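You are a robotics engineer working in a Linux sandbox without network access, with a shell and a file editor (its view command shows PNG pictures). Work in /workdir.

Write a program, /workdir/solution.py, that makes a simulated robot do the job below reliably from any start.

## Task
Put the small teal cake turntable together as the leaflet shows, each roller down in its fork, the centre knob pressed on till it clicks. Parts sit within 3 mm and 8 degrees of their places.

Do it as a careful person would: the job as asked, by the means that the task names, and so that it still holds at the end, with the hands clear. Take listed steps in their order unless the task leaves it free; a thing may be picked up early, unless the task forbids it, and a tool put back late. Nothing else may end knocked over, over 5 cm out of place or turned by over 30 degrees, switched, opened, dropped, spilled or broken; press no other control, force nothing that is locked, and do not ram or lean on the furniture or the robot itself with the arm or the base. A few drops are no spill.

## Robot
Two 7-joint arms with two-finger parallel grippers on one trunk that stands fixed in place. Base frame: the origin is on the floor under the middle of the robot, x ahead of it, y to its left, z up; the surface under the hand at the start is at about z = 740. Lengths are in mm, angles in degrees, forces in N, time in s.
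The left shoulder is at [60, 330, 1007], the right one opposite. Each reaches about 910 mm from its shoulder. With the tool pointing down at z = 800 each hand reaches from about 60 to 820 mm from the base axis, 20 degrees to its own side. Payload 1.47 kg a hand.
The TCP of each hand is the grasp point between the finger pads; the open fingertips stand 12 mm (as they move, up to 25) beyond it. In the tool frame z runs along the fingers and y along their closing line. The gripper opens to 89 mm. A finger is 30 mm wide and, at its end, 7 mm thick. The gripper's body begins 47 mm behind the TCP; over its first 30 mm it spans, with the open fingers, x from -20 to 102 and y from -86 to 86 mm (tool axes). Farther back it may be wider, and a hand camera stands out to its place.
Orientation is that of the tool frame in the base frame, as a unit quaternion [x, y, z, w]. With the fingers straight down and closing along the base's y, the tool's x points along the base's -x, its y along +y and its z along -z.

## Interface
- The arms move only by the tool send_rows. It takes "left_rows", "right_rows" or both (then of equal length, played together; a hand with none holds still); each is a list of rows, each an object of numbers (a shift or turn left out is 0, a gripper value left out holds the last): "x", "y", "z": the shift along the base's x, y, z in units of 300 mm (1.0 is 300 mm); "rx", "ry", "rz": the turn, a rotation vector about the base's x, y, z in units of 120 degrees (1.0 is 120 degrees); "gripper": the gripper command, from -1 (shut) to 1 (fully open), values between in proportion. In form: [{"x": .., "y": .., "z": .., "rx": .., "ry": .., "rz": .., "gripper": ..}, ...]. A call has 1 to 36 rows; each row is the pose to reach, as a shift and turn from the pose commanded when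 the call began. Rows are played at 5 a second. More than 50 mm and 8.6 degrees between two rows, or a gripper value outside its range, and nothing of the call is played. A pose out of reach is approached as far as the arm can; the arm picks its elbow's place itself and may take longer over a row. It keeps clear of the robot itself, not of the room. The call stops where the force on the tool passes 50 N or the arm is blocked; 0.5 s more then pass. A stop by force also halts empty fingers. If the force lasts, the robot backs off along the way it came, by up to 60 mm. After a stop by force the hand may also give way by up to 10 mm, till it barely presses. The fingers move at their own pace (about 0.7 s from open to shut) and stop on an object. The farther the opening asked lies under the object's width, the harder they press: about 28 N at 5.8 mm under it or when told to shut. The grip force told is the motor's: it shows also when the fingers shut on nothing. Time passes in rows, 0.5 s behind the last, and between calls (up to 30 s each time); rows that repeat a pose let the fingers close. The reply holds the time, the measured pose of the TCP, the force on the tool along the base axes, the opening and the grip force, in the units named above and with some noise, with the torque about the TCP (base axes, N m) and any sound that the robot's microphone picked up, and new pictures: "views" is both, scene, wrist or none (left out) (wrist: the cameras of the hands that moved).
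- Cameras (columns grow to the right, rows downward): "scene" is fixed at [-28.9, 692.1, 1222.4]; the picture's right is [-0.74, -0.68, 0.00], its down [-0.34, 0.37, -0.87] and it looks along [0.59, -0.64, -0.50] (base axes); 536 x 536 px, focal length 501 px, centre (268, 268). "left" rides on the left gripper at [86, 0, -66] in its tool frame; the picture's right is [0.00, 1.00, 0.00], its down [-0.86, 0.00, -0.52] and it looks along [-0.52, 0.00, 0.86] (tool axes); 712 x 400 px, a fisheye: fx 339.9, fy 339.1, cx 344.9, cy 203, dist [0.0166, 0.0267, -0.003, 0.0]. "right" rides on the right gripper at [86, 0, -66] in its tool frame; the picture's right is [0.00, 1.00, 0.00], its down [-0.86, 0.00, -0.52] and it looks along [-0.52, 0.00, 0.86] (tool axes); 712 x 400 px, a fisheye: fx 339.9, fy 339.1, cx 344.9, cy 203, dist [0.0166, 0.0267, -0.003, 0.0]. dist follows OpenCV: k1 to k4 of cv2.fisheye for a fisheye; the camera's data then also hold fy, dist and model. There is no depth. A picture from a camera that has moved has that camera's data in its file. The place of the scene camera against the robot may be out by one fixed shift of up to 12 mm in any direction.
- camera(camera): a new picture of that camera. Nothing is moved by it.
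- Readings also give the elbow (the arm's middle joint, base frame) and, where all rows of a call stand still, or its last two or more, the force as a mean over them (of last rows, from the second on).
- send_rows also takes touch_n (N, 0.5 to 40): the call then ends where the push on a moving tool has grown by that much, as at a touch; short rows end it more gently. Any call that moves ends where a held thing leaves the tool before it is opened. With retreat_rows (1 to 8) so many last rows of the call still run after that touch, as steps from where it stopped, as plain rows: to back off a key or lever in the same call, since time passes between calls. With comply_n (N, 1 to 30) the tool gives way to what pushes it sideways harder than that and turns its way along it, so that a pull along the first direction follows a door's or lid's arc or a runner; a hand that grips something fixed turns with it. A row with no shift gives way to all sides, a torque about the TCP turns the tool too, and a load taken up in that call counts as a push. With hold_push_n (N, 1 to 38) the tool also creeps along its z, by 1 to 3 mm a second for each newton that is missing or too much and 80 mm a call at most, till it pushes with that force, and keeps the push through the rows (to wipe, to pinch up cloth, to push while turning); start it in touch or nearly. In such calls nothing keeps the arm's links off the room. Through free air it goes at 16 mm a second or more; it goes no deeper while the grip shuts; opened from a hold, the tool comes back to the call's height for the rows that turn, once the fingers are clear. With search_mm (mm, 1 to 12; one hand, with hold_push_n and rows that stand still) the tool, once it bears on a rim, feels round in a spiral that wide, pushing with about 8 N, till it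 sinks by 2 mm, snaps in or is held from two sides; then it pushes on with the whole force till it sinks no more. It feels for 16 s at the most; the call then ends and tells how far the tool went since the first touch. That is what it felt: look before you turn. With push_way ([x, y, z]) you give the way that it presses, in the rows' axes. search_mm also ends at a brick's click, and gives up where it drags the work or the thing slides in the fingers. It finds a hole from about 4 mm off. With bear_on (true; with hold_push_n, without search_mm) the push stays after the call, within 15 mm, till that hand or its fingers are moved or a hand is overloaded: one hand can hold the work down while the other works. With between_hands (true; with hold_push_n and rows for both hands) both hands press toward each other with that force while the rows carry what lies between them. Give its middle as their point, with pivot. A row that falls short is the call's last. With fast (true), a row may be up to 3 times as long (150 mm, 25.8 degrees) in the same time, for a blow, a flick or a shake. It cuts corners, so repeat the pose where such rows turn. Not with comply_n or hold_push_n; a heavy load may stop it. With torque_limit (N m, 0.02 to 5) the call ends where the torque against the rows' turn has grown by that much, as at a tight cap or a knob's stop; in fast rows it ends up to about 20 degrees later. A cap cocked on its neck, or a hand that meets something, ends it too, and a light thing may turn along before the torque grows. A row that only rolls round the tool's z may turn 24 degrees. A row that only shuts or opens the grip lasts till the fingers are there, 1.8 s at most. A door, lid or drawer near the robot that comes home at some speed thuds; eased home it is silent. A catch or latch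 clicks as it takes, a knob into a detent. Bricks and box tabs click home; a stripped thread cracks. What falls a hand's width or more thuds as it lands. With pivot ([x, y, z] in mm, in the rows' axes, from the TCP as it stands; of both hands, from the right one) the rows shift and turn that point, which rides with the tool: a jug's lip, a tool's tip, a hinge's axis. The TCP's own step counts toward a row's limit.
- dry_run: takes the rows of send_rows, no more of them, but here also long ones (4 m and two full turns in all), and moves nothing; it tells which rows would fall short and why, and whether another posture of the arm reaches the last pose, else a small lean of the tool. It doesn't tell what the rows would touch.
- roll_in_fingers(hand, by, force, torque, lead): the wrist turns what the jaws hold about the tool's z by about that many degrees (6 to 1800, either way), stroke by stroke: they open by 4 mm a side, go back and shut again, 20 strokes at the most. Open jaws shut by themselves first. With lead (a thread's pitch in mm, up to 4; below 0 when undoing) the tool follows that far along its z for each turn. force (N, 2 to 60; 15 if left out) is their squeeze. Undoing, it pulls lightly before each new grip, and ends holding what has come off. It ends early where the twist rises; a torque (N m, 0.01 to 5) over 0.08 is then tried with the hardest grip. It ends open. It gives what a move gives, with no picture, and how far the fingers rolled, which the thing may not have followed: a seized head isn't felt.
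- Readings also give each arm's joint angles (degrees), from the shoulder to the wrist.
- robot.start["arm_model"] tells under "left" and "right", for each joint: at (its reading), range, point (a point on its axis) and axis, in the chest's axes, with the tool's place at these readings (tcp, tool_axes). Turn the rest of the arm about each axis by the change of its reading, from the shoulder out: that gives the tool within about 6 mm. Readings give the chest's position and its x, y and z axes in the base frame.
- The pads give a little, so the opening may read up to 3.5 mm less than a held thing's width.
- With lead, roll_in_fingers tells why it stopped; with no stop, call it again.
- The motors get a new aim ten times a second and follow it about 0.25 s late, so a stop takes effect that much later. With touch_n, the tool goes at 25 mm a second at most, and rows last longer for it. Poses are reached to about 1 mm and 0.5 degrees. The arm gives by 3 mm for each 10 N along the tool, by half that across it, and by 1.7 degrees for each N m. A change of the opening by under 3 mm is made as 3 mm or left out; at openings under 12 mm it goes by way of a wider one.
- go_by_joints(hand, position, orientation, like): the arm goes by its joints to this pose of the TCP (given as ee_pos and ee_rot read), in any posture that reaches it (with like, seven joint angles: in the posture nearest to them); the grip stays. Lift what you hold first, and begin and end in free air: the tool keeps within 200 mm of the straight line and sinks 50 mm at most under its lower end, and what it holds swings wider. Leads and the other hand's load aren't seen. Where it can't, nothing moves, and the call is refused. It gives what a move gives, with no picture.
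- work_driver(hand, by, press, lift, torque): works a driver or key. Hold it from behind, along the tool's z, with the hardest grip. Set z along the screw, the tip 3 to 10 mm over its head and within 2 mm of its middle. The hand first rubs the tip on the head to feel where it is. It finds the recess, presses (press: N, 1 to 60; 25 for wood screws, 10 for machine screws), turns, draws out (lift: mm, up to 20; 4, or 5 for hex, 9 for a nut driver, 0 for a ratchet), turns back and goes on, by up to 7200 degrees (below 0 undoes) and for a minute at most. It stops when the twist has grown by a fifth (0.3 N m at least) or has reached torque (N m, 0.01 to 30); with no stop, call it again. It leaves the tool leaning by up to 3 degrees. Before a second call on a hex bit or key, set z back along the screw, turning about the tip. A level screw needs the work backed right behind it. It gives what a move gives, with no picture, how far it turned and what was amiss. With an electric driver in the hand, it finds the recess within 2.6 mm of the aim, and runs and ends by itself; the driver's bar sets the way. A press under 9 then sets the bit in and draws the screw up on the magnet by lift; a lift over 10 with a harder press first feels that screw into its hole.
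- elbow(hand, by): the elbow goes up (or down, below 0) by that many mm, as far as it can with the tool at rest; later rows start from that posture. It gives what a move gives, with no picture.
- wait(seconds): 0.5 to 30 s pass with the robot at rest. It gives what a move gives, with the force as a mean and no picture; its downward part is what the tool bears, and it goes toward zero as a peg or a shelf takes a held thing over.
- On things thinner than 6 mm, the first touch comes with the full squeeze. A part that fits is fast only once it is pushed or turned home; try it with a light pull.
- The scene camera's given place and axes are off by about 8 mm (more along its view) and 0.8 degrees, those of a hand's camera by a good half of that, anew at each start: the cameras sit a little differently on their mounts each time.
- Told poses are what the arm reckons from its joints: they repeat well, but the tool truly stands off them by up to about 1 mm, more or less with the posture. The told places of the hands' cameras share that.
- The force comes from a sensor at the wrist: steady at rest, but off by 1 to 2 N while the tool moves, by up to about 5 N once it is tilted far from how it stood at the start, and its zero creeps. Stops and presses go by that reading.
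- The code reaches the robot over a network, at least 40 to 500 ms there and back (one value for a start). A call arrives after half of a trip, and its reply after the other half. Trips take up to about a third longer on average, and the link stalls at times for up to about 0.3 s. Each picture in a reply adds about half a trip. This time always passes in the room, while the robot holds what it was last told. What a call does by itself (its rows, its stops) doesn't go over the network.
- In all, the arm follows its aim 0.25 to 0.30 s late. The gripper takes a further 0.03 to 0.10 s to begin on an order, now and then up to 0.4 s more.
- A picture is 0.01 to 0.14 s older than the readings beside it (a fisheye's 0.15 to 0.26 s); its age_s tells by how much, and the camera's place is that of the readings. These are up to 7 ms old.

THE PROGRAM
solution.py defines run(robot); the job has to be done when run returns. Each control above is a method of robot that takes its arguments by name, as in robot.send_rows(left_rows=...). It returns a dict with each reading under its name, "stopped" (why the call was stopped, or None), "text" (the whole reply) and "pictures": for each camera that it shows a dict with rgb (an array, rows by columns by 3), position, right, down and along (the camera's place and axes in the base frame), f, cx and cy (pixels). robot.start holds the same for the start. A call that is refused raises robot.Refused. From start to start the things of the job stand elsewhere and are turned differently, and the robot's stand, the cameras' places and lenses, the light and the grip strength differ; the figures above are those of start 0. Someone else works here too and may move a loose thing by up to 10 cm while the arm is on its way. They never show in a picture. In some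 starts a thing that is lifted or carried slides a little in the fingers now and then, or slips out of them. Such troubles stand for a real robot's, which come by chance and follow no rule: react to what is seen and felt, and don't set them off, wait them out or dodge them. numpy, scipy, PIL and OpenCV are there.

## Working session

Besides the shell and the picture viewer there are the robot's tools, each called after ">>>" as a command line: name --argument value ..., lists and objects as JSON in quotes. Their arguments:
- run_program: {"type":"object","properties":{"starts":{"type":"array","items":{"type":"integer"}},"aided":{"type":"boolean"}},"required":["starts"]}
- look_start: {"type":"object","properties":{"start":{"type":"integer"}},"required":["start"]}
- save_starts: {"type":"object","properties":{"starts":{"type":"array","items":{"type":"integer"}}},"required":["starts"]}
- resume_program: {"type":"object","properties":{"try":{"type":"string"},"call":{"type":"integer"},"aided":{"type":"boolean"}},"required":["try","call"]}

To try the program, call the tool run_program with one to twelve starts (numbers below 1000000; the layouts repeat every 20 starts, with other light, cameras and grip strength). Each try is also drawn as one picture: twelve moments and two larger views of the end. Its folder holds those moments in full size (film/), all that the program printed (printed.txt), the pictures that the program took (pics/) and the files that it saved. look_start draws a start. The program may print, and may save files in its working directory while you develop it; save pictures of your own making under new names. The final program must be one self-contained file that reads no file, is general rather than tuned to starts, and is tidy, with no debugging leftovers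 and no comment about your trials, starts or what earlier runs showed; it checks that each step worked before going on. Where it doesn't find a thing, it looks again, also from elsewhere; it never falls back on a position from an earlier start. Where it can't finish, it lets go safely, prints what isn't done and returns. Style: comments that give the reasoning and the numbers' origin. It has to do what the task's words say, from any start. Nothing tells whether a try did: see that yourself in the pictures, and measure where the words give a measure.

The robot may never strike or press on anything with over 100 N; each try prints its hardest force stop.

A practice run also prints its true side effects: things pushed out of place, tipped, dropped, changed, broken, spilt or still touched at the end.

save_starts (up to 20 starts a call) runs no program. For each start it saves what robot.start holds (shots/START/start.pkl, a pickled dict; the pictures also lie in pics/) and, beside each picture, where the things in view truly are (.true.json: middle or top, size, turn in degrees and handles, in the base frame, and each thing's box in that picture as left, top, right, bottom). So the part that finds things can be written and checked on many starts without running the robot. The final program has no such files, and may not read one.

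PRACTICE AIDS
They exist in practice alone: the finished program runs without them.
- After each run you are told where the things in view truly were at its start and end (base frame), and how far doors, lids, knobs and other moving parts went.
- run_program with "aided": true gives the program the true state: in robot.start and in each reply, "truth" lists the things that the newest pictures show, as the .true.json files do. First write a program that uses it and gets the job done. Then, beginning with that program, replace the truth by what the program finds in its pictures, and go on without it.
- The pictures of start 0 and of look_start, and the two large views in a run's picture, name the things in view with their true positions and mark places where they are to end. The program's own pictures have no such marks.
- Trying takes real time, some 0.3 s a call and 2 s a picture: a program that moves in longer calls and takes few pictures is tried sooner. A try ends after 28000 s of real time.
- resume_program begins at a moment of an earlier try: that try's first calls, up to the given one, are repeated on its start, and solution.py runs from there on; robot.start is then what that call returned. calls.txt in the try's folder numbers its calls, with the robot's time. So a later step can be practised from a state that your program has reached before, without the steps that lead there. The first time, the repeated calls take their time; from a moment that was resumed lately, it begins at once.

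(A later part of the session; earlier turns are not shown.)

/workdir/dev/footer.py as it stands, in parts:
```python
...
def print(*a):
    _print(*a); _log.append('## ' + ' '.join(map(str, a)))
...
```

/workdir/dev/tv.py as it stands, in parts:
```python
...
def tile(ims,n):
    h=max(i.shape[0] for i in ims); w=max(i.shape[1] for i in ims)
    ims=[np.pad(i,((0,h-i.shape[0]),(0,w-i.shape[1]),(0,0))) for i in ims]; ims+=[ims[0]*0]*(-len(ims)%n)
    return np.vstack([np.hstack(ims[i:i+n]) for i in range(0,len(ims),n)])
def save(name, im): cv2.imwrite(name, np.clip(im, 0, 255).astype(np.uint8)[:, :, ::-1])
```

View /workdir/start0/pics/000_scene.png

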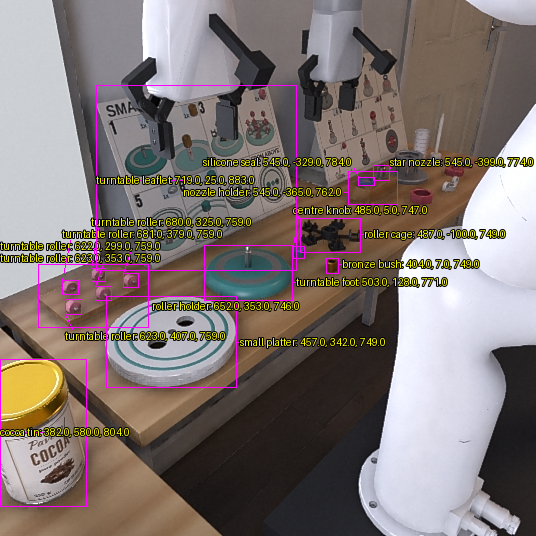

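```bash
cd /workdir/dev && cat > t7.py <<'EOF'
from tv import *
import sys
V=pickle.load(open(f'../runs/{sys.argv[1]}/views.pkl','rb'))
idx=[int(a) for a in sys.argv[2:]]
save('a.png',tile([V[i]['rgb'] for i in idx],2))
print(len(V))
EOF
python3 t7.py 013_start3 0 1 2 3 4 5; cat ../runs/013_start3/log.txt | cut -c1-200 | head -120
```

```text
45
3.1 r n12  at [ 329.4 -430.5 1060.3] yaw -30 err [-0.6 -0.5  0.3] f [0.1 0.2 0.1] w 88.8 j [7, -41, -19, 134, -12, 85, -157] 
10.8 l n1  at [419.9 420.4 969.1] yaw 15 err [-0.1  0.4 -0.9] f [ 0.  -0.2  0.1] w 88.8 j [41, -17, -50, 126, -12, 76, -168] 
    view 0
13.7 l n4  at [419.3 300.1 970.2] yaw 15 err [-0.7  0.1  0.2] f [ 0.4  0.2 -0.1] w 88.8 j [46, -17, -39, 129, -7, 74, -154] 
    view 1
16.5 l n4  at [420.1 168.9 969.8] yaw 15 err [ 0.1 -1.1 -0.2] f [0.2 0.  0.3] w 88.8 j [53, -9, -30, 124, 1, 72, -142] 
    view 2
19.4 l n4  at [420.2  40.2 970.4] yaw 15 err [0.2 0.2 0.4] f [-0.1  0.1  0.4] w 88.8 j [57, 4, -23, 111, 9, 72, -133] 
    view 3
22.3 l n4  at [420.6 -89.6 969.8] yaw 15 err [ 0.6  0.4 -0.2] f [ 0.2  0.1 -0.1] w 88.8 j [64, 21, -22, 90, 17, 76, -127] 
    view 4
25.9 l n7  at [464.6 159.1 853.7] yaw -0 err [-0.02 -0.28  0.01] f [ 0.1 -0.2 -0.1] w 88.8 j [49, 7, -27, 128, 7, 50, -163] 
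    view 5
30.1 l n10  at [480.  192.6 847.8] yaw 70 err [-0.2   0.73  0.38] f [0.1 0.  0.1] w 88.8 j [40, 13, -35, 126, 41, 59, -131] 
    view 6
34.0 l n9  at [446.  178.7 848.9] yaw 140 err [ 0.42  0.19 -0.21] f [0.2 0.1 0.3] w 88.8 j [41, -8, -18, 157, 32, 9, -49] 
    view 7
37.1 l n4  at [485.7 144.5 870.5] yaw 140 err [ 0.03 -0.37  0.39] f [0.2 0.1 0. ] w 88.8 j [33, 6, -9, 126, 1, 47, -17] 
    view 8
40.9 l n9  at [458.2 129.6 848.3] yaw 70 err [ 0.78  0.34 -0.04] f [ 0.  -0.1  0.1] w 88.8 j [34, 7, -2, 130, -16, 47, -68] 
    view 9
## calibrated [ 1.89  3.6  -3.78 -0.1   0.29 -0.02] [470.2  163.8  760.69] 0.9276315789473685
## bush [[338.2, 191.5, 740.2, 0.0]]
## cage [[446.5, -40.6, 739.9, 20.2]]
## roller [[603.2, 467.5, 759.4, 3.1], [609.4, 360.0, 759.3, 8.3], [606.3, 413.6, 759.6, 7.8], [663.5, 443.8, 759.5, 4.3], [666.7, 390.1, 759.7, 6.4]]
## platter [[465.6, 467.7, 740.2, 93.7]]
## knob [[361.9, 335.9, 740.3, 0.0]]
## fit_bush
45.9 l n1  at [457.6 129.5 865.4] yaw 70 err [-0.5  -0.1   0.01] f [ 0.   0.1 -0.1] w 88.8 j [34, 5, -2, 129, -15, 50, -68] 
47.4 l n4  at [333.  129.1 866. ] yaw 70 err [-0.2  -0.4   0.61] f [-0.2  0.   0.2] w 39.6 j [42, -13, 0, 148, -14, 50, -58] 
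49.8 l n9  at [303.3 226.4 865. ] yaw -0 err [ 0.1  -0.12 -0.39] f [ 0.1 -0.5 -0.3] w 39.6 j [46, -37, -25, 164, -19, 51, -142] 
    view 10
52.3 l n2  at [339.2 191.9 825.6] yaw -0 err [1.   0.38 0.21] f [0.4 0.1 0. ] w 39.6 j [53, -17, -29, 159, -14, 38, -144] 
    view 11
##   inspect bush [338.89 192.25 740.33   0.     0.     0.  ] 0.9
54.6 l n1  at [338.4 191.8 797.2] yaw -0 err [-0.49 -0.45 -0.15] f [-0.1  0.   0.1] w 33.5 j [54, -12, -30, 161, -12, 30, -145] 
55.5 l n1  at [338.8 192.2 791.2] yaw 0 err [-0.09 -0.05 -0.15] f [0.1 0.1 0.1] w 33.5 j [54, -10, -30, 161, -12, 28, -145] 
57.4 l n6 {'touch_n': 6} at [338.8 192.6 768.9] yaw -0 err [-0.09  0.35 -0.45] f [0.1 0.  0.1] w 33.5 j [56, -5, -32, 162, -6, 22, -150] 
58.6 l n1  at [339.3 192.2 769.2] yaw 0 err [ 0.5 -0.4  0.3] f [-0.1  0.   0.1] w 21.6 j [57, -4, -32, 161, -6, 23, -150] 
##   gripped 21.6 [ 0.41 -0.05 -0.15] [-0.1  0.   0.1]
59.9 l n3  at [339.1 192.7 794.9] yaw 0 err [-0.2  0.5  0.7] f [ 0.1  0.1 -0.6] w 21.6 j [54, -11, -30, 161, -11, 29, -146] 
61.0 l n2  at [339.3 192.9 846.6] yaw -0 err [ 0.2   0.2  -0.79] f [ 0.  -0.1 -0.2] w 21.6 j [52, -22, -27, 158, -14, 42, -143] 
62.5 l n4  at [470.8 163.  847.9] yaw 0 err [ 0.19 -0.8   0.51] f [-0.4  0.3 -0.2] w 21.6 j [54, 6, -33, 132, 5, 43, -162] 
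63.3 l n1  at [469.6 163.8 843. ] yaw 0 err [-1.01  0.   -0.2 ] f [ 0.1  0.1 -0.3] w 21.6 j [54, 6, -32, 133, 6, 42, -162] 
    view 12
##   held [ 0.09 -0.44 -0.53  0.   -0.25  0.12] 1.0
##   foot [470.31 163.58 760.69] 0.9
65.6 l n1  at [471.7 164.2 834.2] yaw 0 err [0.97 0.62 0.  ] f [ 0.1  0.2 -0.4] w 21.6 j [54, 8, -32, 132, 7, 41, -163] 
66.5 l n1  at [470.4 163.2 833.7] yaw 0 err [-0.33 -0.38 -0.5 ] f [ 0.   0.  -0.3] w 21.6 j [54, 8, -32, 133, 6, 40, -162] 
67.3 l n1  at [470.5 163.6 834.9] yaw 0 err [-0.23  0.02  0.7 ] f [-0.1  0.1 -0.6] w 21.6 j [54, 8, -32, 133, 7, 41, -163] 
73.1 l n24 {'touch_n': 6} at [471.6 163.8 789.2] yaw -0 err [0.87 0.22 1.2 ] f [0.9 0.6 0.6] w 21.6 j [55, 15, -32, 134, 14, 34, -169] stopped in row 24 (left hand): the force on the tool changed by a
##   lowered [ 0.82  0.34 -0.3 ] [0.9 0.6 0.6] True
74.2 l n1  at [470.8 163.1 789.3] yaw -0 err [-0.8 -0.7  0.1] f [0.1 0.  0.1] w 32.0 j [55, 15, -32, 134, 14, 34, -169] 
75.5 l n3  at [470.7 164.6 848.8] yaw -0 err [-0.1  1.5 -0.5] f [ 0.1 -0.2 -0.2] w 32.0 j [56, 6, -35, 132, 5, 43, -162] 
    view 13
##   bush (array([470.39, 163.57, 761.26,   0.  ,   0.  ,   0.  ]), np.float64(0.78125))
## fit_cage
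77.7 l n1  at [470.2 164.  865.7] yaw -0 err [-0.6  -0.6   0.31] f [-0.2  0.2  0.4] w 32.0 j [56, 4, -35, 131, 3, 46, -161] 
79.4 l n5  at [412.2  -6.2 866.3] yaw 0 err [ 0.71 -0.58  0.91] f [ 0.7 -0.1  0.2] w 60.1 j [69, 12, -26, 122, 7, 48, -141] 
    view 14
82.1 l n2  at [446.5 -41.2 824.6] yaw 0 err [ 0.01 -0.58 -0.79] f [ 0.3 -0.1 -0.3] w 60.1 j [65, 25, -23, 111, 13, 46, -145] 
    view 15
##   inspect cage [446.11 -40.33 741.09  20.23   0.     0.  ] 0.82
85.0 l n1  at [446.2 -40.3 799.8] yaw 0 err [0.09 0.03 0.16] f [-0.1  0.1  0.2] w 46.0 j [64, 27, -22, 112, 14, 43, -146] 
85.8 l n1  at [446.1 -40.  793.4] yaw 0 err [-0.01  0.33 -0.24] f [0.5 0.  0.4] w 46.0 j [64, 28, -21, 113, 14, 42, -146] 
87.7 l n6 {'touch_n': 6} at [446.2 -40.8 771.9] yaw -0 err [ 0.09 -0.47  0.26] f [0.1 0.  0.2] w 46.0 j [63, 30, -20, 113, 15, 40, -147] 
89.5 l n1  at [446.1 -40.6 771.6] yaw -0 err [-0.1  0.2 -0.3] f [0.  0.2 0. ] w 34.8 j [62, 30, -20, 113, 16, 40, -148] 
##   gripped 34.8 [-0.01 -0.27 -0.04] [0.  0.2 0. ]
90.8 l n3  at [446.  -40.5 796.8] yaw -0 err [-0.1  0.1  0.2] f [ 0.2  0.2 -0.7] w 34.8 j [64, 28, -22, 112, 16, 43, -147] 
91.9 l n2  at [445.2 -39.9 846.8] yaw -0 err [-0.8   0.6  -0.59] f [ 0.1  0.3 -1.1] w 34.8 j [65, 22, -23, 111, 12, 50, -145] 
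94.0 l n7  at [471.2 163.7 848.1] yaw 52 err [0.89 0.13 0.71] f [ 0.  -0.1 -0.6] w 34.8 j [61, 7, -40, 132, 6, 43, -111] 
94.8 l n1  at [470.4 163.4 845.4] yaw 51 err [ 0.09 -0.17 -0.2 ] f [ 0.2  0.1 -0.6] w 34.8 j [61, 7, -39, 132, 7, 42, -112] 
    view 16
##   held [-0.14 -0.49  0.98  0.02  0.19  0.19] 0.91
##   foot [470.32 163.88 760.83] 0.72
97.3 l n1  at [470.1 164.2 814.7] yaw 51 err [-0.21  0.33 -0.2 ] f [ 0.1  0.2 -0.5] w 34.8 j [59, 11, -37, 134, 12, 38, -116] 
98.2 l n1  at [470.6 162.7 814.9] yaw 51 err [ 0.29 -1.17  0.  ] f [ 0.   0.  -0.5] w 34.8 j [60, 12, -37, 133, 12, 38, -115] 
99.0 l n1  at [469.9 164.4 815.4] yaw 52 err [-0.41  0.53  0.5 ] f [ 0.5 -0.4 -0.6] w 34.8 j [59, 12, -37, 133, 12, 38, -115] 
99.9 l n1  at [470.8 163.8 814.3] yaw 51 err [ 0.49 -0.07 -0.6 ] f [ 0.2  0.1 -0.5] w 34.8 j [59, 12, -37, 134, 12, 38, -116] 
101.9 l n12 {'touch_n': 6} at [470.4 164.2 806.4] yaw 51 err [ 0.09  0.33 16.  ] f [ 0.   0.  -0.8] w 34.8 j [59, 13, -36, 134, 13, 36, -116] stopped in row 6 (left hand): the force on the tool change
##   lowered [ 0.18  0.32 14.5 ] [ 0.   0.  -0.8] True
102.9 l n1  at [470.6 164.3 807.7] yaw 51 err [0.2 0.1 1.3] f [0.1 0.2 0. ] w 46.4 j [59, 12, -36, 134, 13, 36, -116] 
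104.2 l n3  at [470.1 164.3 866.7] yaw 51 err [-0.5  0.  -1. ] f [ 0.   0.2 -0.2] w 46.4 j [60, 4, -38, 132, 3, 46, -109] 
    view 17
##   cage [470.68 163.68 774.19  -0.03   0.     0.  ] 0.5163316582914573
## fit_rollers
109.9 l n9  at [500.6 500.1 865.7] yaw 3 err [ 0.2  -0.45  0.31] f [ 0.3 -0.7 -0.4] w 40.4 j [-94, 34, 79, 123, -40, 57, -170] 
111.8 l n2  at [565.4 501.2 865.6] yaw 4 err [-0.94  0.65  0.21] f [ 0.   0.  -0.2] w 40.4 j [-76, 40, 68, 108, -42, 62, -167] 
    view 18
114.3 l n2  at [604.3 468.3 825.4] yaw 3 err [1.12 0.81 0.01] f [0.  0.4 0. ] w 40.4 j [-64, 46, 61, 102, -46, 61, -162] 
    view 19
##   inspect roller [603.31 467.8  760.06   3.9    0.     0.  ] 0.91
117.8 l n1  at [603.8 467.3 806.1] yaw 4 err [ 0.49 -0.5  -0.25] f [ 0.   0.1 -0.1] w 32.4 j [-63, 48, 59, 103, -47, 59, -161] 
118.7 l n1  at [603.9 468.2 800.8] yaw 4 err [0.59 0.4  0.45] f [ 0.   0.1 -0.1] w 32.4 j [-63, 48, 59, 103, -48, 58, -161] 
119.6 l n1  at [602.8 467.3 799.8] yaw 4 err [-0.51 -0.5  -0.55] f [ 0.1  0.  -0.2] w 32.4 j [-62, 48, 58, 103, -48, 59, -161] 
120.5 l n1  at [603.7 468.1 801.1] yaw 4 err [0.39 0.3  0.75] f [ 0.1  0.  -0.2] w 32.4 j [-63, 48, 59, 103, -48, 58, -160] 
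121.3 l n1  at [603.4 468.2 799.6] yaw 4 err [ 0.09  0.4  -0.75] f [ 0.2  0.2 -0.1] w 32.4 j [-62, 48, 58, 103, -48, 58, -160] 
123.2 l n6 {'touch_n': 6} at [603.  468.1 778.5] yaw 4 err [-0.31  0.3   0.15] f [ 0.1 -0.1  0.1] w 32.4 j [-62, 50, 57, 103, -50, 57, -160] 
124.5 l n1  at [602.9 467.9 778.8] yaw 4 err [-0.1 -0.2  0.3] f [0.2 0.1 0. ] w 22.0 j [-62, 50, 57, 104, -51, 56, -159] 
##   gripped 22.0 [-0.41  0.1   0.45] [0.2 0.1 0. ]
125.8 l n3  at [602.6 467.8 803.9] yaw 4 err [-0.3 -0.1  0.1] f [ 0.1  0.1 -0.2] w 22.0 j [-63, 48, 60, 104, -48, 58, -160] 
126.8 l n2  at [602.4 467.2 847.6] yaw 4 err [-0.2  -0.6   0.21] f [-0.1  0.1  0.2] w 22.0 j [-65, 44, 63, 102, -44, 62, -163] 
127.9 l n2  at [552.2 467.2 846.9] yaw 4 err [-0.08  0.   -0.49] f [ 0.3 -0.4 -0.2] w 22.0 j [-77, 38, 69, 115, -43, 58, -163] 
130.2 l n8  at [523.1 164.6 847.1] yaw 0 err [ 0.82  0.95 -0.29] f [0.8 0.1 0.2] w 22.0 j [-45, 35, 71, 119, -41, 56, -132] 
131.2 l n1  at [522.3 163.  831.4] yaw -0 err [ 0.02 -0.65  0.3 ] f [ 0.5  0.  -0.3] w 22.0 j [-44, 36, 69, 120, -43, 54, -131] 
    view 20
##   held [ 0.02 -0.08  0.03  0.    0.62 -0.  ] 0.9
##   foot [470.33 163.77 760.6 ] 0.75
##   cage [472.12 164.35 760.69   0.03   0.     0.  ] 0.17
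133.5 l n1  at [522.5 164.2 810.9] yaw 0 err [-1.22 -0.18 -0.2 ] f [-0.3  0.3 -0.1] w 22.0 j [-41, 38, 66, 120, -45, 52, -129] 
134.3 l n1  at [522.9 163.9 810.9] yaw 0 err [-0.82 -0.48 -0.2 ] f [-2.8  0.5 -0.5] w 22.0 j [-41, 38, 65, 120, -45, 52, -129] 
135.2 l n1  at [523.2 164.  810.9] yaw -0 err [-0.52 -0.38 -0.2 ] f [-4.5  0.3  0.1] w 22.0 j [-41, 38, 65, 120, -45, 52, -130] 
136.1 l n1  at [523.3 164.2 810.8] yaw -0 err [-0.42 -0.18 -0.3 ] f [-5.5 -0.2 -0.4] w 22.0 j [-41, 38, 65, 120, -45, 52, -130] 
138.3 l n9 {'touch_n': 3} at [523.6 164.  801.2] yaw 0 err [-0.12 -0.38  7.1 ] f [-0.1  0.1  0.1] w 22.0 j [-40, 38, 64, 120, -46, 51, -129] stopped in row 8 (left hand): the force on the tool changed
##   lowered [-0.12 -0.38 10.1 ] [-0.1  0.1  0.1] True
139.4 l n1  at [523.6 164.  801.1] yaw 0 err [ 0.   0.  -0.1] f [ 0.1  0.1 -0.1] w 30.0 j [-40, 38, 64, 120, -46, 51, -129] 
140.7 l n3  at [523.1 164.3 860.8] yaw 0 err [-0.5  0.3 -0.3] f [-0.2  0.3 -0.7] w 30.0 j [-46, 33, 73, 119, -39, 57, -133] 
    view 21
##   roller [ 0.06 -0.02  3.44  0.17  0.29  0.  ] 0.55
143.0 l n1  at [522.9 164.2 865.6] yaw -0 err [-0.2  -0.1   0.21] f [ 0.   0.2 -0.1] w 30.0 j [-47, 33, 73, 119, -38, 57, -133] 
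```

View /workdir/dev/a.png

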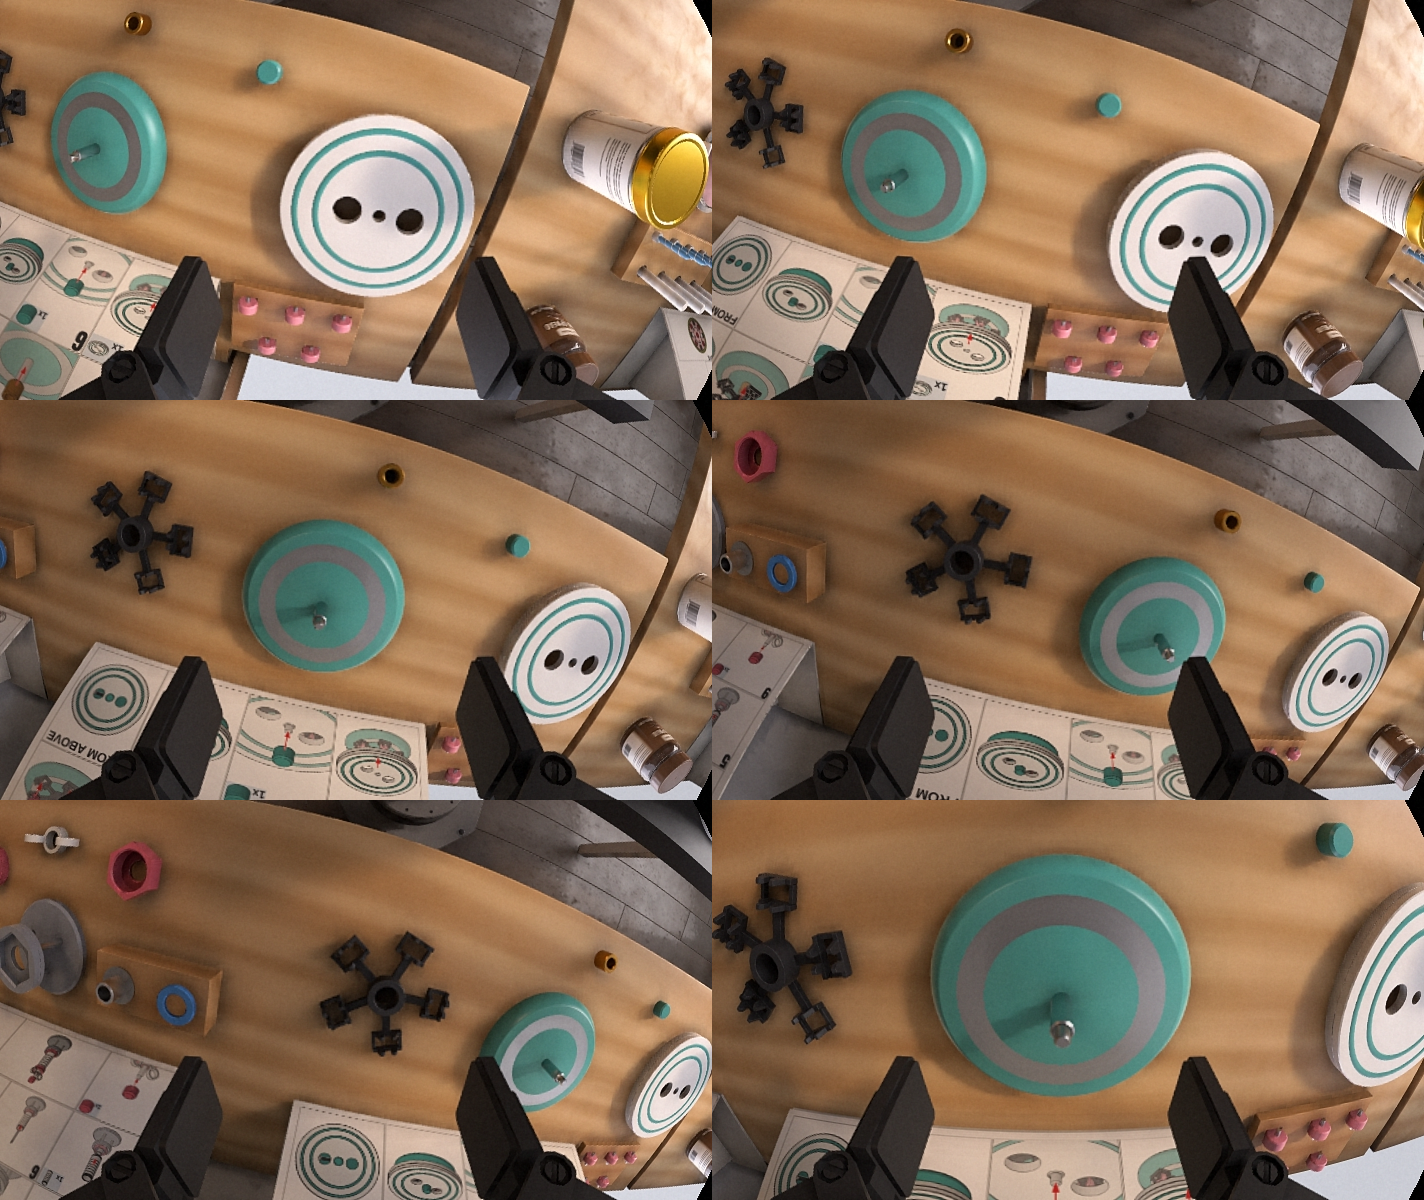

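```bash
cd /workdir && cat dev/ex8.py; cat runs/017_start5/log.txt | cut -c1-190 | sed -n 18,110p; ls runs/017_start5 runs/017_start5/film
```

```text
def _run(robot):
    job = Job(robot); hand = job.hand
    Hand(robot, 'right').move(PARKED, tool_axes(-30))
    def home():
        job.rise(900); hand.move(np.array([400, 250, 950.]), None, 60)
        hand.take(robot.go_by_joints(hand='left', position=[420, 250, 970], orientation=Rotation.from_matrix(tool_axes(15, -10)).as_quat().tolist(), like=[48, -17, -41, 128, -7, 75, -153]))
    known = {}
    def truth(name, near=None):
        r = robot.camera(camera='left')
        for t in r['truth']:
            if t['name'] != 'turntable roller': known[t['name']] = t
        ts = [t for t in r['truth'] if t['name'] == name]
        if near is not None: ts.sort(key=lambda t: np.linalg.norm(np.array(t['centre']) - near))
        return ts[0] if ts else known.get(name)
    for t in robot.start['truth']: known[t['name']] = t
    rl = sorted([t for t in robot.start['truth'] if t['name'] == 'turntable roller'], key=lambda t: t['centre'][0] - 0.3 * t['centre'][1])
    if rl: known['turntable roller'] = rl[0]
    for name, width, depth in (('bronze bush', 22, 6), ('roller cage', 36, 2), ('turntable roller', 22, 5), ('small platter', 35, 0), ('centre knob', 22, 4)):
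        home(); truth(name)
        if name not in known: continue
        c = np.array(known[name]['centre'], float)
        try:
            yaw = job.easy_yaw(c); lean = 0
            if apart(c, SHOULDER) > 680: continue
            hand.move(np.array([c[0] - 30, c[1], 900]), tool_axes(yaw), width + 10); hand.move(c + (0, 0, 85))
            t = truth(name, c); c = np.array(t['centre'], float)
            if 'roller' in name and 'cage' not in name: yaw = wrap(t['yaw'] + 90, 180)
            if 'cage' in name: c -= 1.6 * heading(wrap(t['yaw'], 72)) * 0
            p, axes = job.grip_pose(c - depth * Z, width, yaw, 0)
            if 'platter' in name:
                yaw = wrap(t['yaw'] - 90 - 80, 180) + 80; axes = tool_axes(yaw, -35)
                p = c + 4.5 * Z + 1.6 * heading(yaw + 180) - axes @ (-15, 0, tip_reach(34))
            hand.move(p + (0, 0, 50), axes); hand.settle(p + (0, 0, 22), axes); hand.go(p, step=4, touch_n=6); hand.grip(width - 6)
            p = hand.tcp; t = truth(name, c); rel0 = np.array(t['centre']) - hand.tcp; y0 = t['yaw']
            print(name, 'gripped', hand.opening, t['centre'])
            hand.move(p + (0, 0, 45), step=12)
            last = np.zeros(3)
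            for k in range(8):
                t = truth(name, hand.tcp); rel = (np.array(t['centre']) - hand.tcp - rel0) @ turn('z', yaw)
                if np.linalg.norm(rel - last) > 1.8 or t['tilt'] > 1: print('  ', k, 'slid', rel.round(1), 'tilt', t['tilt'], 'yaw', t['yaw'] - y0, hand.opening)
                last = rel
                hand.move(p + (-30 if 'turntable' in name else 0, 70 * (-1) ** k * (k < 7), 45), step=20)
            hand.move(p + (0, 0, 45)); hand.move(p + (0, 0, 15)); hand.go(p, step=3, touch_n=4); hand.grip(width + 10); hand.move(p + (0, 0, 40))
        except Mishap as m:
            at = hand.tcp; hand.take(robot.wait(seconds=2)); job.rise(900); t = truth(name, at)
            print('   MISHAP', name, str(m)[:70], 'at', at - p, 'ends', np.array(t['centre']) - at * (1, 1, 0), t['tilt'])
39.9 l n8  at [293.6  26.1 813.8] yaw -0 err [0.3 0.6 0.2] f [-0.3  0.1 -0.1] w 21.2 j [62, 0, -10, 146, 0, 34, -127] 
42.4 l n8  at [ 293.1 -114.7  813.5] yaw -0 err [-0.2 -0.2 -0.1] f [-0.3  0.4 -0.3] w 21.2 j [69, 19, -7, 121, 3, 41, -120] 
45.0 l n8  at [293.6  25.  813.5] yaw -0 err [ 0.3 -0.5 -0.1] f [-0.5  0.2  0. ] w 21.2 j [62, 0, -10, 146, 0, 34, -127] 
46.7 l n4  at [292.6 -44.1 813.6] yaw -0 err [-0.7  0.4  0. ] f [-0.2  0.1 -0.3] w 21.2 j [64, 9, -6, 134, 1, 37, -123] 
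47.5 l n1  at [293.9 -44.3 813.7] yaw -0 err [0.6 0.2 0.1] f [-0.1  0.2  0. ] w 21.2 j [64, 9, -6, 134, 1, 37, -123] 
48.4 l n1  at [293.8 -45.4 784. ] yaw -0 err [ 0.5 -0.9  0.4] f [0.  0.3 0.2] w 21.2 j [67, 13, -9, 135, 4, 32, -125] 
50.2 l n6 {'touch_n': 4} at [293.2 -43.9 769. ] yaw -0 err [-0.1  0.6  0.4] f [-0.4 -0.1  0.1] w 21.2 j [66, 16, -8, 135, 4, 29, -125] 
51.3 l n1  at [293.2 -44.  769. ] yaw -0 err [ 0.  -0.1  0. ] f [-0.4 -0.1  0.4] w 31.6 j [66, 16, -8, 135, 4, 29, -125] 
52.3 l n1  at [293.3 -44.5 807.8] yaw -0 err [ 0.   0.  -0.8] f [-0.1  0.1  0.2] w 31.6 j [66, 10, -8, 135, 2, 36, -124] 
54.3 l n3  at [292.7 -45.1 899.6] yaw -0 err [-0.6 -0.6 -0.4] f [0.1 0.1 0.4] w 31.6 j [66, -1, -7, 130, 0, 51, -122] 
56.6 l n8  at [399.3 250.6 950.5] yaw -0 err [-0.7  0.6  0.5] f [-0.2 -0.1  0. ] w 59.6 j [47, -27, -31, 142, -15, 62, -154] 
61.5 l n11  at [ 430.2 -147.3  900.7] yaw -0 err [1.2 0.7 0.7] f [-0.2  0.3  0.2] w 45.6 j [65, 30, -16, 88, 9, 63, -133] 
62.8 l n2  at [ 458.3 -147.5  833.5] yaw -0 err [-0.7  0.5 -0.5] f [-0.2  0.1  0.2] w 45.6 j [63, 39, -16, 86, 12, 57, -137] 
64.6 l n1  at [ 459.1 -148.5  822. ] yaw -0 err [ 0.1  -0.5   0.76] f [0.  0.2 0.2] w 45.6 j [62, 40, -16, 87, 12, 55, -137] 
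65.6 l n1  at [ 458.6 -148.   791.8] yaw 0 err [-0.4   0.   -1.44] f [-0.2  0.1  0.5] w 45.6 j [62, 42, -15, 88, 12, 52, -137] 
66.5 l n1  at [ 459.7 -148.5  793.4] yaw -0 err [ 0.7  -0.5   0.16] f [-0.2  0.3  0.4] w 45.6 j [61, 42, -14, 88, 12, 52, -137] 
67.3 l n1  at [ 458.4 -147.9  793.7] yaw 0 err [-0.6   0.1   0.46] f [0.1 0.6 0.6] w 45.6 j [62, 42, -15, 88, 12, 52, -137] 
68.2 l n1  at [ 459.4 -148.1  793.6] yaw 0 err [ 0.4  -0.1   0.36] f [0.2 0.3 0.4] w 45.6 j [62, 42, -15, 88, 12, 52, -137] 
70.0 l n6 {'touch_n': 6} at [ 459.2 -148.   770.8] yaw 0 err [ 0.2   0.   -0.44] f [0.  0.1 0.6] w 45.6 j [62, 44, -15, 88, 14, 50, -138] 
71.6 l n1  at [ 459.2 -148.2  771.1] yaw 0 err [ 0.  -0.2  0.3] f [-0.1  0.4  0.6] w 36.0 j [62, 44, -16, 88, 14, 50, -138] 
## roller cage gripped 36.0 [459.0, -147.0, 749.0]
73.3 l n4  at [ 458.7 -146.8  816. ] yaw 0 err [-0.5  1.4 -0.1] f [ 0.   0.8 -0.2] w 36.0 j [62, 40, -16, 87, 12, 55, -137] 
##    0 slid [-0.5 -1.4  1.1] tilt 0 yaw 0.0 36.0
75.0 l n4  at [459.2 -79.2 815.8] yaw 0 err [ 0.  -1.  -0.3] f [-0.1  0.3  0.2] w 36.0 j [62, 31, -18, 102, 12, 49, -142] 
77.3 l n7  at [ 459.6 -217.9  815.9] yaw 0 err [ 0.4  0.3 -0.2] f [-0.1  0.3  0.1] w 36.0 j [63, 52, -15, 66, 13, 64, -132] 
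79.6 l n7  at [459.3 -78.2 816.3] yaw -0 err [ 0.1 -0.   0.2] f [ 0.   0.3 -0.3] w 36.0 j [61, 31, -18, 102, 12, 49, -142] 
82.2 l n8  at [ 459.1 -218.7  816.4] yaw -0 err [-0.1 -0.5  0.3] f [ 0.4 -0.3 -0.1] w 36.0 j [62, 53, -14, 64, 12, 64, -132] 
84.6 l n8  at [458.5 -77.7 816. ] yaw -0 err [-0.7  0.5 -0.1] f [-0.2  0.3 -0.3] w 36.0 j [60, 31, -17, 103, 11, 49, -142] 
87.2 l n8  at [ 459.8 -218.4  816.1] yaw 0 err [ 0.6 -0.2  0. ] f [-0.3  0.3 -0.3] w 36.0 j [62, 52, -13, 65, 11, 64, -132] 
89.7 l n8  at [458.9 -78.3 816.4] yaw -0 err [-0.3 -0.1  0.3] f [-0.6  0.6 -0.3] w 36.0 j [61, 31, -18, 102, 12, 49, -142] 
91.3 l n4  at [ 459.3 -148.8  816.4] yaw -0 err [ 0.1 -0.6  0.3] f [0.1 0.5 0. ] w 36.0 j [62, 40, -15, 86, 12, 55, -137] 
92.2 l n1  at [ 459.  -147.6  815.5] yaw -0 err [-0.2  0.6 -0.6] f [-0.1  0.7 -0.1] w 36.0 j [62, 40, -15, 87, 12, 55, -137] 
93.2 l n1  at [ 459.2 -147.7  785.7] yaw -0 err [ 0.   0.5 -0.4] f [-0.4  0.9 -0.1] w 36.0 j [62, 43, -16, 88, 14, 52, -138] 
94.8 l n5 {'touch_n': 4} at [ 459.7 -149.1  771.4] yaw -0 err [ 0.5 -0.9  0.3] f [-0.3  0.3  0. ] w 36.0 j [62, 44, -15, 87, 14, 50, -138] 
95.9 l n1  at [ 459.7 -149.1  771.5] yaw -0 err [0.  0.  0.1] f [-0.3  0.3  0.5] w 46.0 j [62, 44, -15, 87, 14, 50, -138] 
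96.8 l n1  at [ 458.9 -147.5  810.7] yaw -0 err [-0.3  0.7 -0.4] f [0.  0.6 0.2] w 46.0 j [62, 40, -15, 87, 12, 54, -137] 
98.0 l n3  at [ 458.4 -147.7  899.9] yaw -0 err [-0.5 -0.2 -0.1] f [-0.1  0.9  0.2] w 46.0 j [64, 34, -18, 82, 11, 66, -136] 
101.7 l n11  at [400.4 249.6 950.7] yaw -0 err [ 0.4 -0.4  0.7] f [0.2 0.4 0.3] w 60.0 j [49, -26, -32, 141, -16, 63, -153] 
106.8 l n7  at [517.6 471.5 900.5] yaw 31 err [-0.4 -1.5  0.5] f [-0.2  0.4  0.5] w 32.0 j [33, 10, -52, 121, 9, 54, -173] 
107.8 l n2  at [548.7 473.  844. ] yaw 31 err [0.7 0.  0. ] f [0.3 0.9 0.7] w 32.0 j [16, 20, -34, 117, 15, 48, -175] 
109.6 l n4  at [547.4 474.  829.1] yaw 5 err [-0.6   1.    0.14] f [-0.5  0.6  0.6] w 32.0 j [-58, 24, 44, 118, -23, 46, -175] 
111.2 l n1  at [548.6 472.9 801.1] yaw 5 err [ 0.6  -0.1   0.14] f [-0.2  0.4  0.5] w 32.0 j [-55, 28, 41, 118, -26, 44, -173] 
112.1 l n1  at [547.5 473.3 801. ] yaw 5 err [-0.5   0.3   0.04] f [-0.3  0.8  0.2] w 32.0 j [-56, 27, 41, 118, -26, 43, -173] 
113.0 l n1  at [548.  472.8 800.7] yaw 5 err [ 0.   -0.2  -0.26] f [-0.4  0.6  0.1] w 32.0 j [-55, 27, 41, 118, -26, 43, -173] 
114.8 l n6 {'touch_n': 6} at [548.3 472.9 779.2] yaw 5 err [ 0.3  -0.1   0.24] f [0.1 0.6 0.4] w 32.0 j [-54, 30, 39, 118, -29, 41, -171] 
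116.4 l n1  at [548.3 472.7 779.2] yaw 5 err [ 0.  -0.2  0. ] f [0.2 0.7 0.5] w 22.0 j [-54, 30, 39, 118, -29, 41, -171] 
## turntable roller gripped 22.0 [548.0, 472.0, 759.0]
118.1 l n4  at [548.3 473.  824.2] yaw 5 err [0.  0.3 0. ] f [0.1 0.3 0.1] w 22.0 j [-57, 24, 43, 118, -24, 46, -175] 
##    0 slid [0.1 0.7 0. ] tilt 90 yaw 0.0 22.0
120.5 l n4  at [518.4 542.2 823.3] yaw 5 err [ 0.1 -0.5 -0.9] f [0.2 0.5 0.4] w 22.0 j [-78, 31, 58, 118, -36, 50, -175] 
##    1 slid [-0.1  0.5 -0.1] tilt 90 yaw 0.0 22.0
123.5 l n7  at [518.1 403.1 824.7] yaw 5 err [-0.2  0.4  0.5] f [0.2 0.2 0.2] w 22.0 j [-73, 27, 66, 127, -35, 47, -158] 
##    2 slid [0.3 0.6 0.5] tilt 90 yaw 0.0 22.0
125.8 l n7  at [519.3 543.  824.6] yaw 5 err [1.  0.3 0.4] f [0.  0.1 0.4] w 22.0 j [-80, 33, 60, 117, -38, 51, -174] 
##    3 slid [0.1 0.7 0.6] tilt 90 yaw 0.0 22.0
128.3 l n8  at [517.4 402.6 824.1] yaw 5 err [-0.9 -0.1 -0.1] f [0.  0.2 0.2] w 22.0 j [-73, 27, 67, 127, -36, 47, -158] 
##    4 slid [0.9 0.  0.1] tilt 90 yaw 0.0 22.0
130.8 l n8  at [518.4 543.2 823.9] yaw 5 err [ 0.1  0.5 -0.3] f [-0.3  0.6  0.4] w 22.0 j [-80, 33, 60, 117, -38, 51, -174] 
##    5 slid [-0.1  0.5  0.3] tilt 90 yaw 0.0 22.0
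133.3 l n8  at [517.9 402.9 823.5] yaw 5 err [-0.4  0.2 -0.7] f [-0.1  0.7  0.1] w 22.0 j [-73, 28, 67, 127, -36, 47, -158] 
##    6 slid [ 0.4 -0.2  0.7] tilt 90 yaw 0.0 22.0
135.5 l n7  at [518.3 541.9 824.7] yaw 5 err [ 0.  -0.8  0.5] f [-0.1  0.3  0.4] w 22.0 j [-80, 33, 60, 118, -38, 51, -173] 
##    7 slid [0.1 0.8 0.5] tilt 90 yaw 0.0 22.0
137.2 l n4  at [518.7 472.6 824.5] yaw 5 err [ 0.4 -0.1  0.3] f [-0.3  0.6  0.3] w 22.0 j [-78, 29, 64, 123, -36, 49, -166] 
138.2 l n1  at [548.3 472.9 823.5] yaw 5 err [ 0.   0.2 -0.7] f [-0.2  0.3  0.4] w 22.0 j [-71, 34, 60, 117, -38, 51, -165] 
139.2 l n1  at [548.4 472.9 794.2] yaw 5 err [0.1 0.2 0. ] f [-0.4  1.3  0.3] w 22.0 j [-68, 37, 56, 117, -42, 48, -163] 
141.1 l n6 {'touch_n': 4} at [548.  472.2 780.1] yaw 5 err [-0.3 -0.5  0.9] f [-0.3  0.4  0.3] w 22.0 j [-67, 38, 54, 117, -43, 47, -162] 
142.2 l n1  at [548.  472.3 780.2] yaw 5 err [0.  0.1 0.1] f [-0.2  0.5  0.4] w 32.0 j [-67, 38, 54, 117, -43, 47, -162] 
143.2 l n1  at [548.  472.3 819.2] yaw 5 err [-0.3 -0.4  0. ] f [-0.1  0.4  0.4] w 32.0 j [-71, 35, 60, 117, -40, 51, -164] 
144.6 l n3  at [548.2 473.  899.6] yaw 5 err [ 0.2  0.7 -0.4] f [-0.1  0.3 -0.1] w 32.0 j [-78, 27, 69, 113, -30, 60, -170] 
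146.6 l n7  at [399.9 249.7 950. ] yaw 5 err [-0.1 -0.3  0. ] f [-0.1  0.2  0.4] w 60.0 j [-112, 35, 132, 140, -28, 67, -138] 
153.7 l n4  at [363.2 381.1 899.9] yaw 24 err [ 0.2 -0.9 -0.1] f [-0.3  0.5  0.3] w 44.8 j [30, -35, -39, 153, -25, 58, -145] 
154.7 l n2  at [392.9 381.9 834.1] yaw 24 err [-0.1 -0.1  0.1] f [0.  0.8 0.2] w 44.8 j [38, -17, -49, 154, -20, 40, -150] 
157.9 l n11  at [393.9 382.  832.6] yaw 98 err [ 0.92 -0.11  0.51] f [0.1 0.5 0.2] w 44.8 j [44, -7, -71, 147, 34, 52, -133] 
158.9 l n1  at [392.8 381.5 804.3] yaw 98 err [-0.18 -0.61  0.21] f [ 0.2 -0.1  0.2] w 44.8 j [46, 10, -73, 146, 52, 59, -149] 
160.7 l n1  at [392.  384.1 803.6] yaw 98 err [-0.98  1.99 -0.49] f [0.6 0.8 0.4] w 44.8 j [46, 11, -73, 146, 52, 59, -149] 
161.5 l n1  at [392.7 381.3 803.6] yaw 98 err [-0.28 -0.81 -0.49] f [ 0.   0.4 -0.1] w 44.8 j [46, 10, -73, 146, 52, 59, -149] 
162.4 l n1  at [392.9 382.5 804.8] yaw 98 err [-0.08  0.39  0.71] f [ 0.1  0.4 -0.1] w 44.8 j [46, 10, -73, 146, 52, 59, -149] 
164.3 l n6 {'touch_n': 6} at [392.9 381.4 781.6] yaw 98 err [-0.08 -0.71 -0.49] f [0.2 0.5 0. ] w 44.8 j [39, 18, -66, 145, 60, 61, -155] 
165.8 l n1  at [393.4 383.1 783.3] yaw 98 err [0.5 1.7 1.7] f [-2.2  1.5  6.9] w 34.0 j [40, 17, -66, 145, 59, 61, -155] 
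## small platter gripped 34.0 [394.0, 382.0, 749.0]
167.5 l n4  at [393.2 381.3 826.7] yaw 98 err [-0.2 -1.8 -1.6] f [ 0.1  0.2 -2.4] w 34.0 j [49, -6, -76, 148, 36, 52, -136] 
169.2 l n4  at [393.  453.8 828.4] yaw 98 err [-0.4  0.7  0.1] f [ 0.1  0.6 -2.3] w 34.0 j [31, 15, -70, 137, 47, 69, -153] 
171.7 l n8  at [393.4 313.3 828.4] yaw 98 err [0.  0.2 0.1] f [-0.1  1.2 -2.5] w 34.0 j [45, -13, -60, 154, 36, 43, -126] 
174.0 l n7  at [393.2 452.5 828. ] yaw 98 err [-0.2 -0.6 -0.3] f [ 0.1  0.4 -2.6] w 34.0 j [32, 16, -71, 137, 48, 70, -153] 
176.4 l n7  at [393.5 313.5 828.8] yaw 98 err [0.1 0.4 0.5] f [ 0.   0.9 -2. ] w 34.0 j [45, -13, -61, 154, 36, 43, -126] 
179.4 l n7  at [394.7 452.1 828.2] yaw 98 err [ 1.3 -1.  -0.1] f [ 0.   0.4 -2.6] w 34.0 j [32, 16, -71, 137, 48, 70, -153] 
181.7 l n7  at [393.  313.4 828.8] yaw 98 err [-0.4  0.3  0.5] f [ 0.1  0.8 -3. ] w 34.0 j [46, -14, -62, 154, 35, 42, -125] 
183.9 l n7  at [393.9 452.9 827.4] yaw 98 err [ 0.5 -0.2 -0.9] f [ 0.3  0.7 -2.3] w 34.0 j [32, 16, -71, 137, 48, 70, -153] 
185.6 l n4  at [393.  383.5 828.9] yaw 98 err [-0.4  0.4  0.6] f [ 0.1  1.1 -2.4] w 34.0 j [46, -6, -74, 147, 36, 52, -136] 
186.5 l n1  at [394.  382.9 828.2] yaw 98 err [ 0.6 -0.2 -0.1] f [ 0.3  0.6 -2.1] w 34.0 j [47, -5, -74, 147, 37, 53, -136] 
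187.3 l n1  at [392.8 384.  798.8] yaw 98 err [-0.6  0.9  0.5] f [-0.1  0.9 -2.7] w 34.0 j [42, 12, -70, 146, 54, 59, -150] 
189.6 l n6 {'touch_n': 4} at [393.8 382.4 783.3] yaw 98 err [ 0.4 -0.7  0. ] f [0.1 0.3 0.4] w 34.0 j [38, 16, -65, 145, 59, 60, -154] stopped in row 6 (left hand): the force on the tool cha
runs/017_start5:
calls.txt
film
film.png
log.txt
pics
printed.txt
solution.py
views.pkl

runs/017_start5/film:
00_0s.png
01_18s.png
02_35s.png
03_54s.png
04_73s.png
05_90s.png
06_102s.png
07_124s.png
08_147s.png
09_174s.png
10_205s.png
11_234s.png
```

```bash
cd /workdir && grep -l "left the tool" runs/*/log.txt runs/*/printed.txt runs/*/calls.txt 2>/dev/null; for f in $(grep -l "left the tool" runs/*/log.txt); do echo "== $f"; grep -B3 -A0 "left the tool" $f | grep -v "^##" | cut -c1-250 | sed 's/ j \[[^]]*\]//' ; done; grep -h MISHAP runs/*/printed.txt | cut -c1-220
```

```text
runs/009_start0/log.txt
runs/010_start0/log.txt
runs/010_start1/log.txt
runs/012_start1/log.txt
runs/017_start10/log.txt
runs/017_start7/log.txt
runs/017_start8/log.txt
runs/009_start0/printed.txt
runs/010_start0/printed.txt
runs/010_start1/printed.txt
runs/012_start1/printed.txt
runs/017_start10/printed.txt
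runs/017_start7/printed.txt
runs/017_start8/printed.txt
== runs/009_start0/log.txt
52.0 l n6 {'touch_n': 6} at [404.3   6.9 768.8] yaw -0 err [ 0.27 -0.69 -0.08] f [-0.2 -0.1  0. ] w 34.0 
53.3 l n1  at [403.9   7.1 768.9] yaw -0 err [-0.4  0.2  0.1] f [-0.3 -0.3  0.2] w 21.2 
54.9 l n3  at [403.6   7.  794.2] yaw -0 err [-0.3 -0.1  0.3] f [ 0.1 -0.2  0.2] w 0.0 stopped in row 3 (left hand): the held thing left the tool; the commanded pose is now the measured one
== runs/010_start0/log.txt
54.2 l n1  at [405.    7.5 768.5] yaw 0 err [0.  0.  0.3] f [-0.1  0.1  0.2] w 21.2 
55.5 l n3  at [404.6   7.8 793.6] yaw 0 err [-0.4  0.3  0.1] f [ 0.2 -0.4 -0.2] w 21.2 
56.8 l n2  at [404.7   7.5 847.5] yaw 0 err [ 0.1  -0.3   0.43] f [ 0.1  0.  -0.2] w 18.4 stopped in row 2 (left hand): the held thing left the tool; the commanded pose is now the measured one
== runs/010_start1/log.txt
55.9 l n1  at [496.2   6.4 768.3] yaw 0 err [-0.1 -0.9 -0.4] f [ 0.3 -0.1  0.5] w 22.1 
57.2 l n3  at [495.5   7.  793.5] yaw 0 err [-0.7  0.6  0.2] f [-0.1  0.1  0.1] w 22.1 
58.7 l n2  at [495.7   6.7 847.4] yaw 0 err [ 0.2  -0.3   0.31] f [ 0.  -0.2  0.3] w 17.3 stopped in row 2 (left hand): the held thing left the tool; the commanded pose is now the measured one
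== runs/012_start1/log.txt
47.1 l n2  at [495.1   6.  848.3] yaw 0 err [ 0.2  0.  -0.2] f [ 0.2 -0.3 -0.3] w 22.1 
48.6 l n3  at [494.4 105.5 848.4] yaw -0 err [-0.7 -0.5  0.1] f [ 0.1 -0.3  0. ] w 22.1 
50.2 l n3  at [495.3   6.8 849.7] yaw -0 err [0.3 0.8 0.7] f [ 0.3 -0.2  0.5] w 17.3 stopped in row 3 (left hand): the held thing left the tool; the commanded pose is now the measured one
== runs/017_start10/log.txt
35.6 l n8  at [587.1 -31.7 812.4] yaw 0 err [-0.7 -0.1 -0.4] f [-0.1  0.3 -0.3] w 21.6 
38.0 l n8  at [588.1 109.  812.4] yaw 0 err [ 0.3  0.6 -0.4] f [ 0.1 -0.2  0.1] w 21.6 
40.5 l n8  at [588.3 -32.1 812.8] yaw 0 err [ 0.5 -0.5  0. ] f [ 0.   0.2 -0.2] w 21.6 
43.0 l n8  at [587.4 108.6 813.2] yaw 0 err [-0.4  0.2  0.4] f [-0.2 -0.1  0.4] w 14.8 stopped in row 8 (left hand): the held thing left the tool; the commanded pose is now the measured one
47.0 l n3  at [587.6 108.9 899.7] yaw 0 err [ 0.   0.4 -0.3] f [-0.2  0.   0.3] w 14.8 
--
59.6 l n6 {'touch_n': 6} at [ 482.5 -142.8  770.3] yaw -0 err [ 0.5   0.2  -0.94] f [-0.3  0.4  0.4] w 45.6 
61.2 l n1  at [ 482.6 -142.9  770.7] yaw -0 err [ 0.1 -0.1  0.4] f [-0.3  0.4  0.4] w 36.1 
62.9 l n4  at [ 482.6 -142.6  815.6] yaw -0 err [ 0.   0.3 -0.1] f [-0.3  0.2  0.4] w 29.1 stopped in row 4 (left hand): the held thing left the tool; the commanded pose is now the measured one
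66.8 l n3  at [ 482.5 -142.5  899.8] yaw -0 err [-0.1  0.3 -0.2] f [0.1 0.2 0.1] w 29.1 
--
191.4 l n8  at [475.7 138.7 812.4] yaw -0 err [ 0.2  0.2 -0.3] f [0.1 0.7 0.1] w 21.6 
193.7 l n7  at [475.4 279.1 812.6] yaw -0 err [-0.1  0.6 -0.1] f [-0.2  0.   0.2] w 21.6 
196.1 l n8  at [476.  138.1 812.9] yaw -0 err [ 0.5 -0.4  0.2] f [-0.4  0.2  0.3] w 21.6 
198.3 l n8  at [475.3 253.8 812.6] yaw -0 err [ -0.2 -24.7  -0.1] f [ 0.1 -0.1  0.3] w 15.1 stopped in row 7 (left hand): the held thing left the tool; the commanded pose is now the measured one
202.3 l n3  at [475.  254.1 900.3] yaw -0 err [-0.5  0.4  0.3] f [ 0.3  0.1 -0.1] w 15.1 
== runs/017_start7/log.txt
161.0 l n6 {'touch_n': 6} at [450.  342.1 782.5] yaw -8 err [-0.11  0.12  0.41] f [-0.1 -0.1  0.1] w 44.8 
162.9 l n1  at [450.7 342.  783.4] yaw -8 err [ 0.7 -0.1  0.9] f [1.4 0.  2.7] w 33.9 
164.9 l n4  at [449.6 341.7 827.2] yaw -8 err [-1.1 -0.3 -1.2] f [-0.1 -0.1  0. ] w 27.5 stopped in row 4 (left hand): the held thing left the tool; the commanded pose is now the measured one
168.7 l n2  at [449.6 342.4 900.1] yaw -8 err [-0.1  0.7  0.1] f [-0.1  0.2 -0.4] w 27.5 
--
185.7 l n6 {'touch_n': 6} at [484.2 -50.1 768.1] yaw -0 err [ 0.2  -0.1   0.14] f [ 0.   0.1 -0.5] w 31.7 
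187.4 l n1  at [484.3 -50.1 768.7] yaw -0 err [0.1 0.  0.6] f [-0.1  0.1 -0.2] w 21.6 
189.5 l n4  at [483.9 -49.6 813.9] yaw -0 err [-0.4  0.5  0.2] f [ 0.1  0.1 -0.6] w 15.2 stopped in row 4 (left hand): the held thing left the tool; the commanded pose is now the measured one
193.5 l n3  at [483.7 -50.3 899.6] yaw -0 err [-0.2 -0.6 -0.4] f [ 0.  -0.1 -0.5] w 15.2 
== runs/017_start8/log.txt
207.4 l n8  at [ 390.2 -154.1  811.8] yaw 0 err [-0.7 -1.  -0.6] f [ 0.1  0.5 -0.1] w 21.5 
209.8 l n8  at [391.5 -12.7 813.4] yaw 0 err [0.6 0.4 1. ] f [-0.1 -0.4 -0.1] w 21.5 
212.2 l n8  at [ 390.4 -153.8  811.9] yaw 0 err [-0.5 -0.7 -0.5] f [ 0.1  0.3 -0.6] w 21.5 
213.9 l n8  at [390.8 -56.4 812. ] yaw 0 err [ -0.1 -43.3  -0.4] f [-0.2 -0.3 -0.1] w 15.2 stopped in row 6 (left hand): the held thing left the tool; the commanded pose is now the measured one
217.8 l n3  at [390.9 -55.9 900.2] yaw 0 err [0.1 0.3 0.2] f [ 0.   0.4 -0.3] w 15.2 
MISHAP stopped in row 3 (left hand): the held thing left the tool; the commanded pose is now the measured one [495.3   6.8 849.7]
   MISHAP bronze bush stopped in row 8 (left hand): the held thing left the tool; the comman at [-0.4 70.2 45.4] ends [  6.6 -14.6 749. ] 0
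   MISHAP roller cage stopped in row 4 (left hand): the held thing left the tool; the comman at [ 0.   0.3 44.9] ends [ -1.6   1.6 749. ] 0
   MISHAP centre knob stopped in row 7 (left hand): the held thing left the tool; the comman at [-0.2 45.3 44.9] ends [ 90.7 -36.8 747. ] 0
   MISHAP small platter stopped in row 4 (left hand): the held thing left the tool; the comman at [-1.1 -0.3 43.8] ends [  3.4  -2.7 749. ] 0
   MISHAP centre knob stopped in row 4 (left hand): the held thing left the tool; the comman at [-0.4  0.5 45.2] ends [  1.1 -60.4 748. ] 180
   MISHAP centre knob stopped in row 6 (left hand): the held thing left the tool; the comman at [-0.1 26.7 44.6] ends [ -0.8 -28.6 747. ] 0
```

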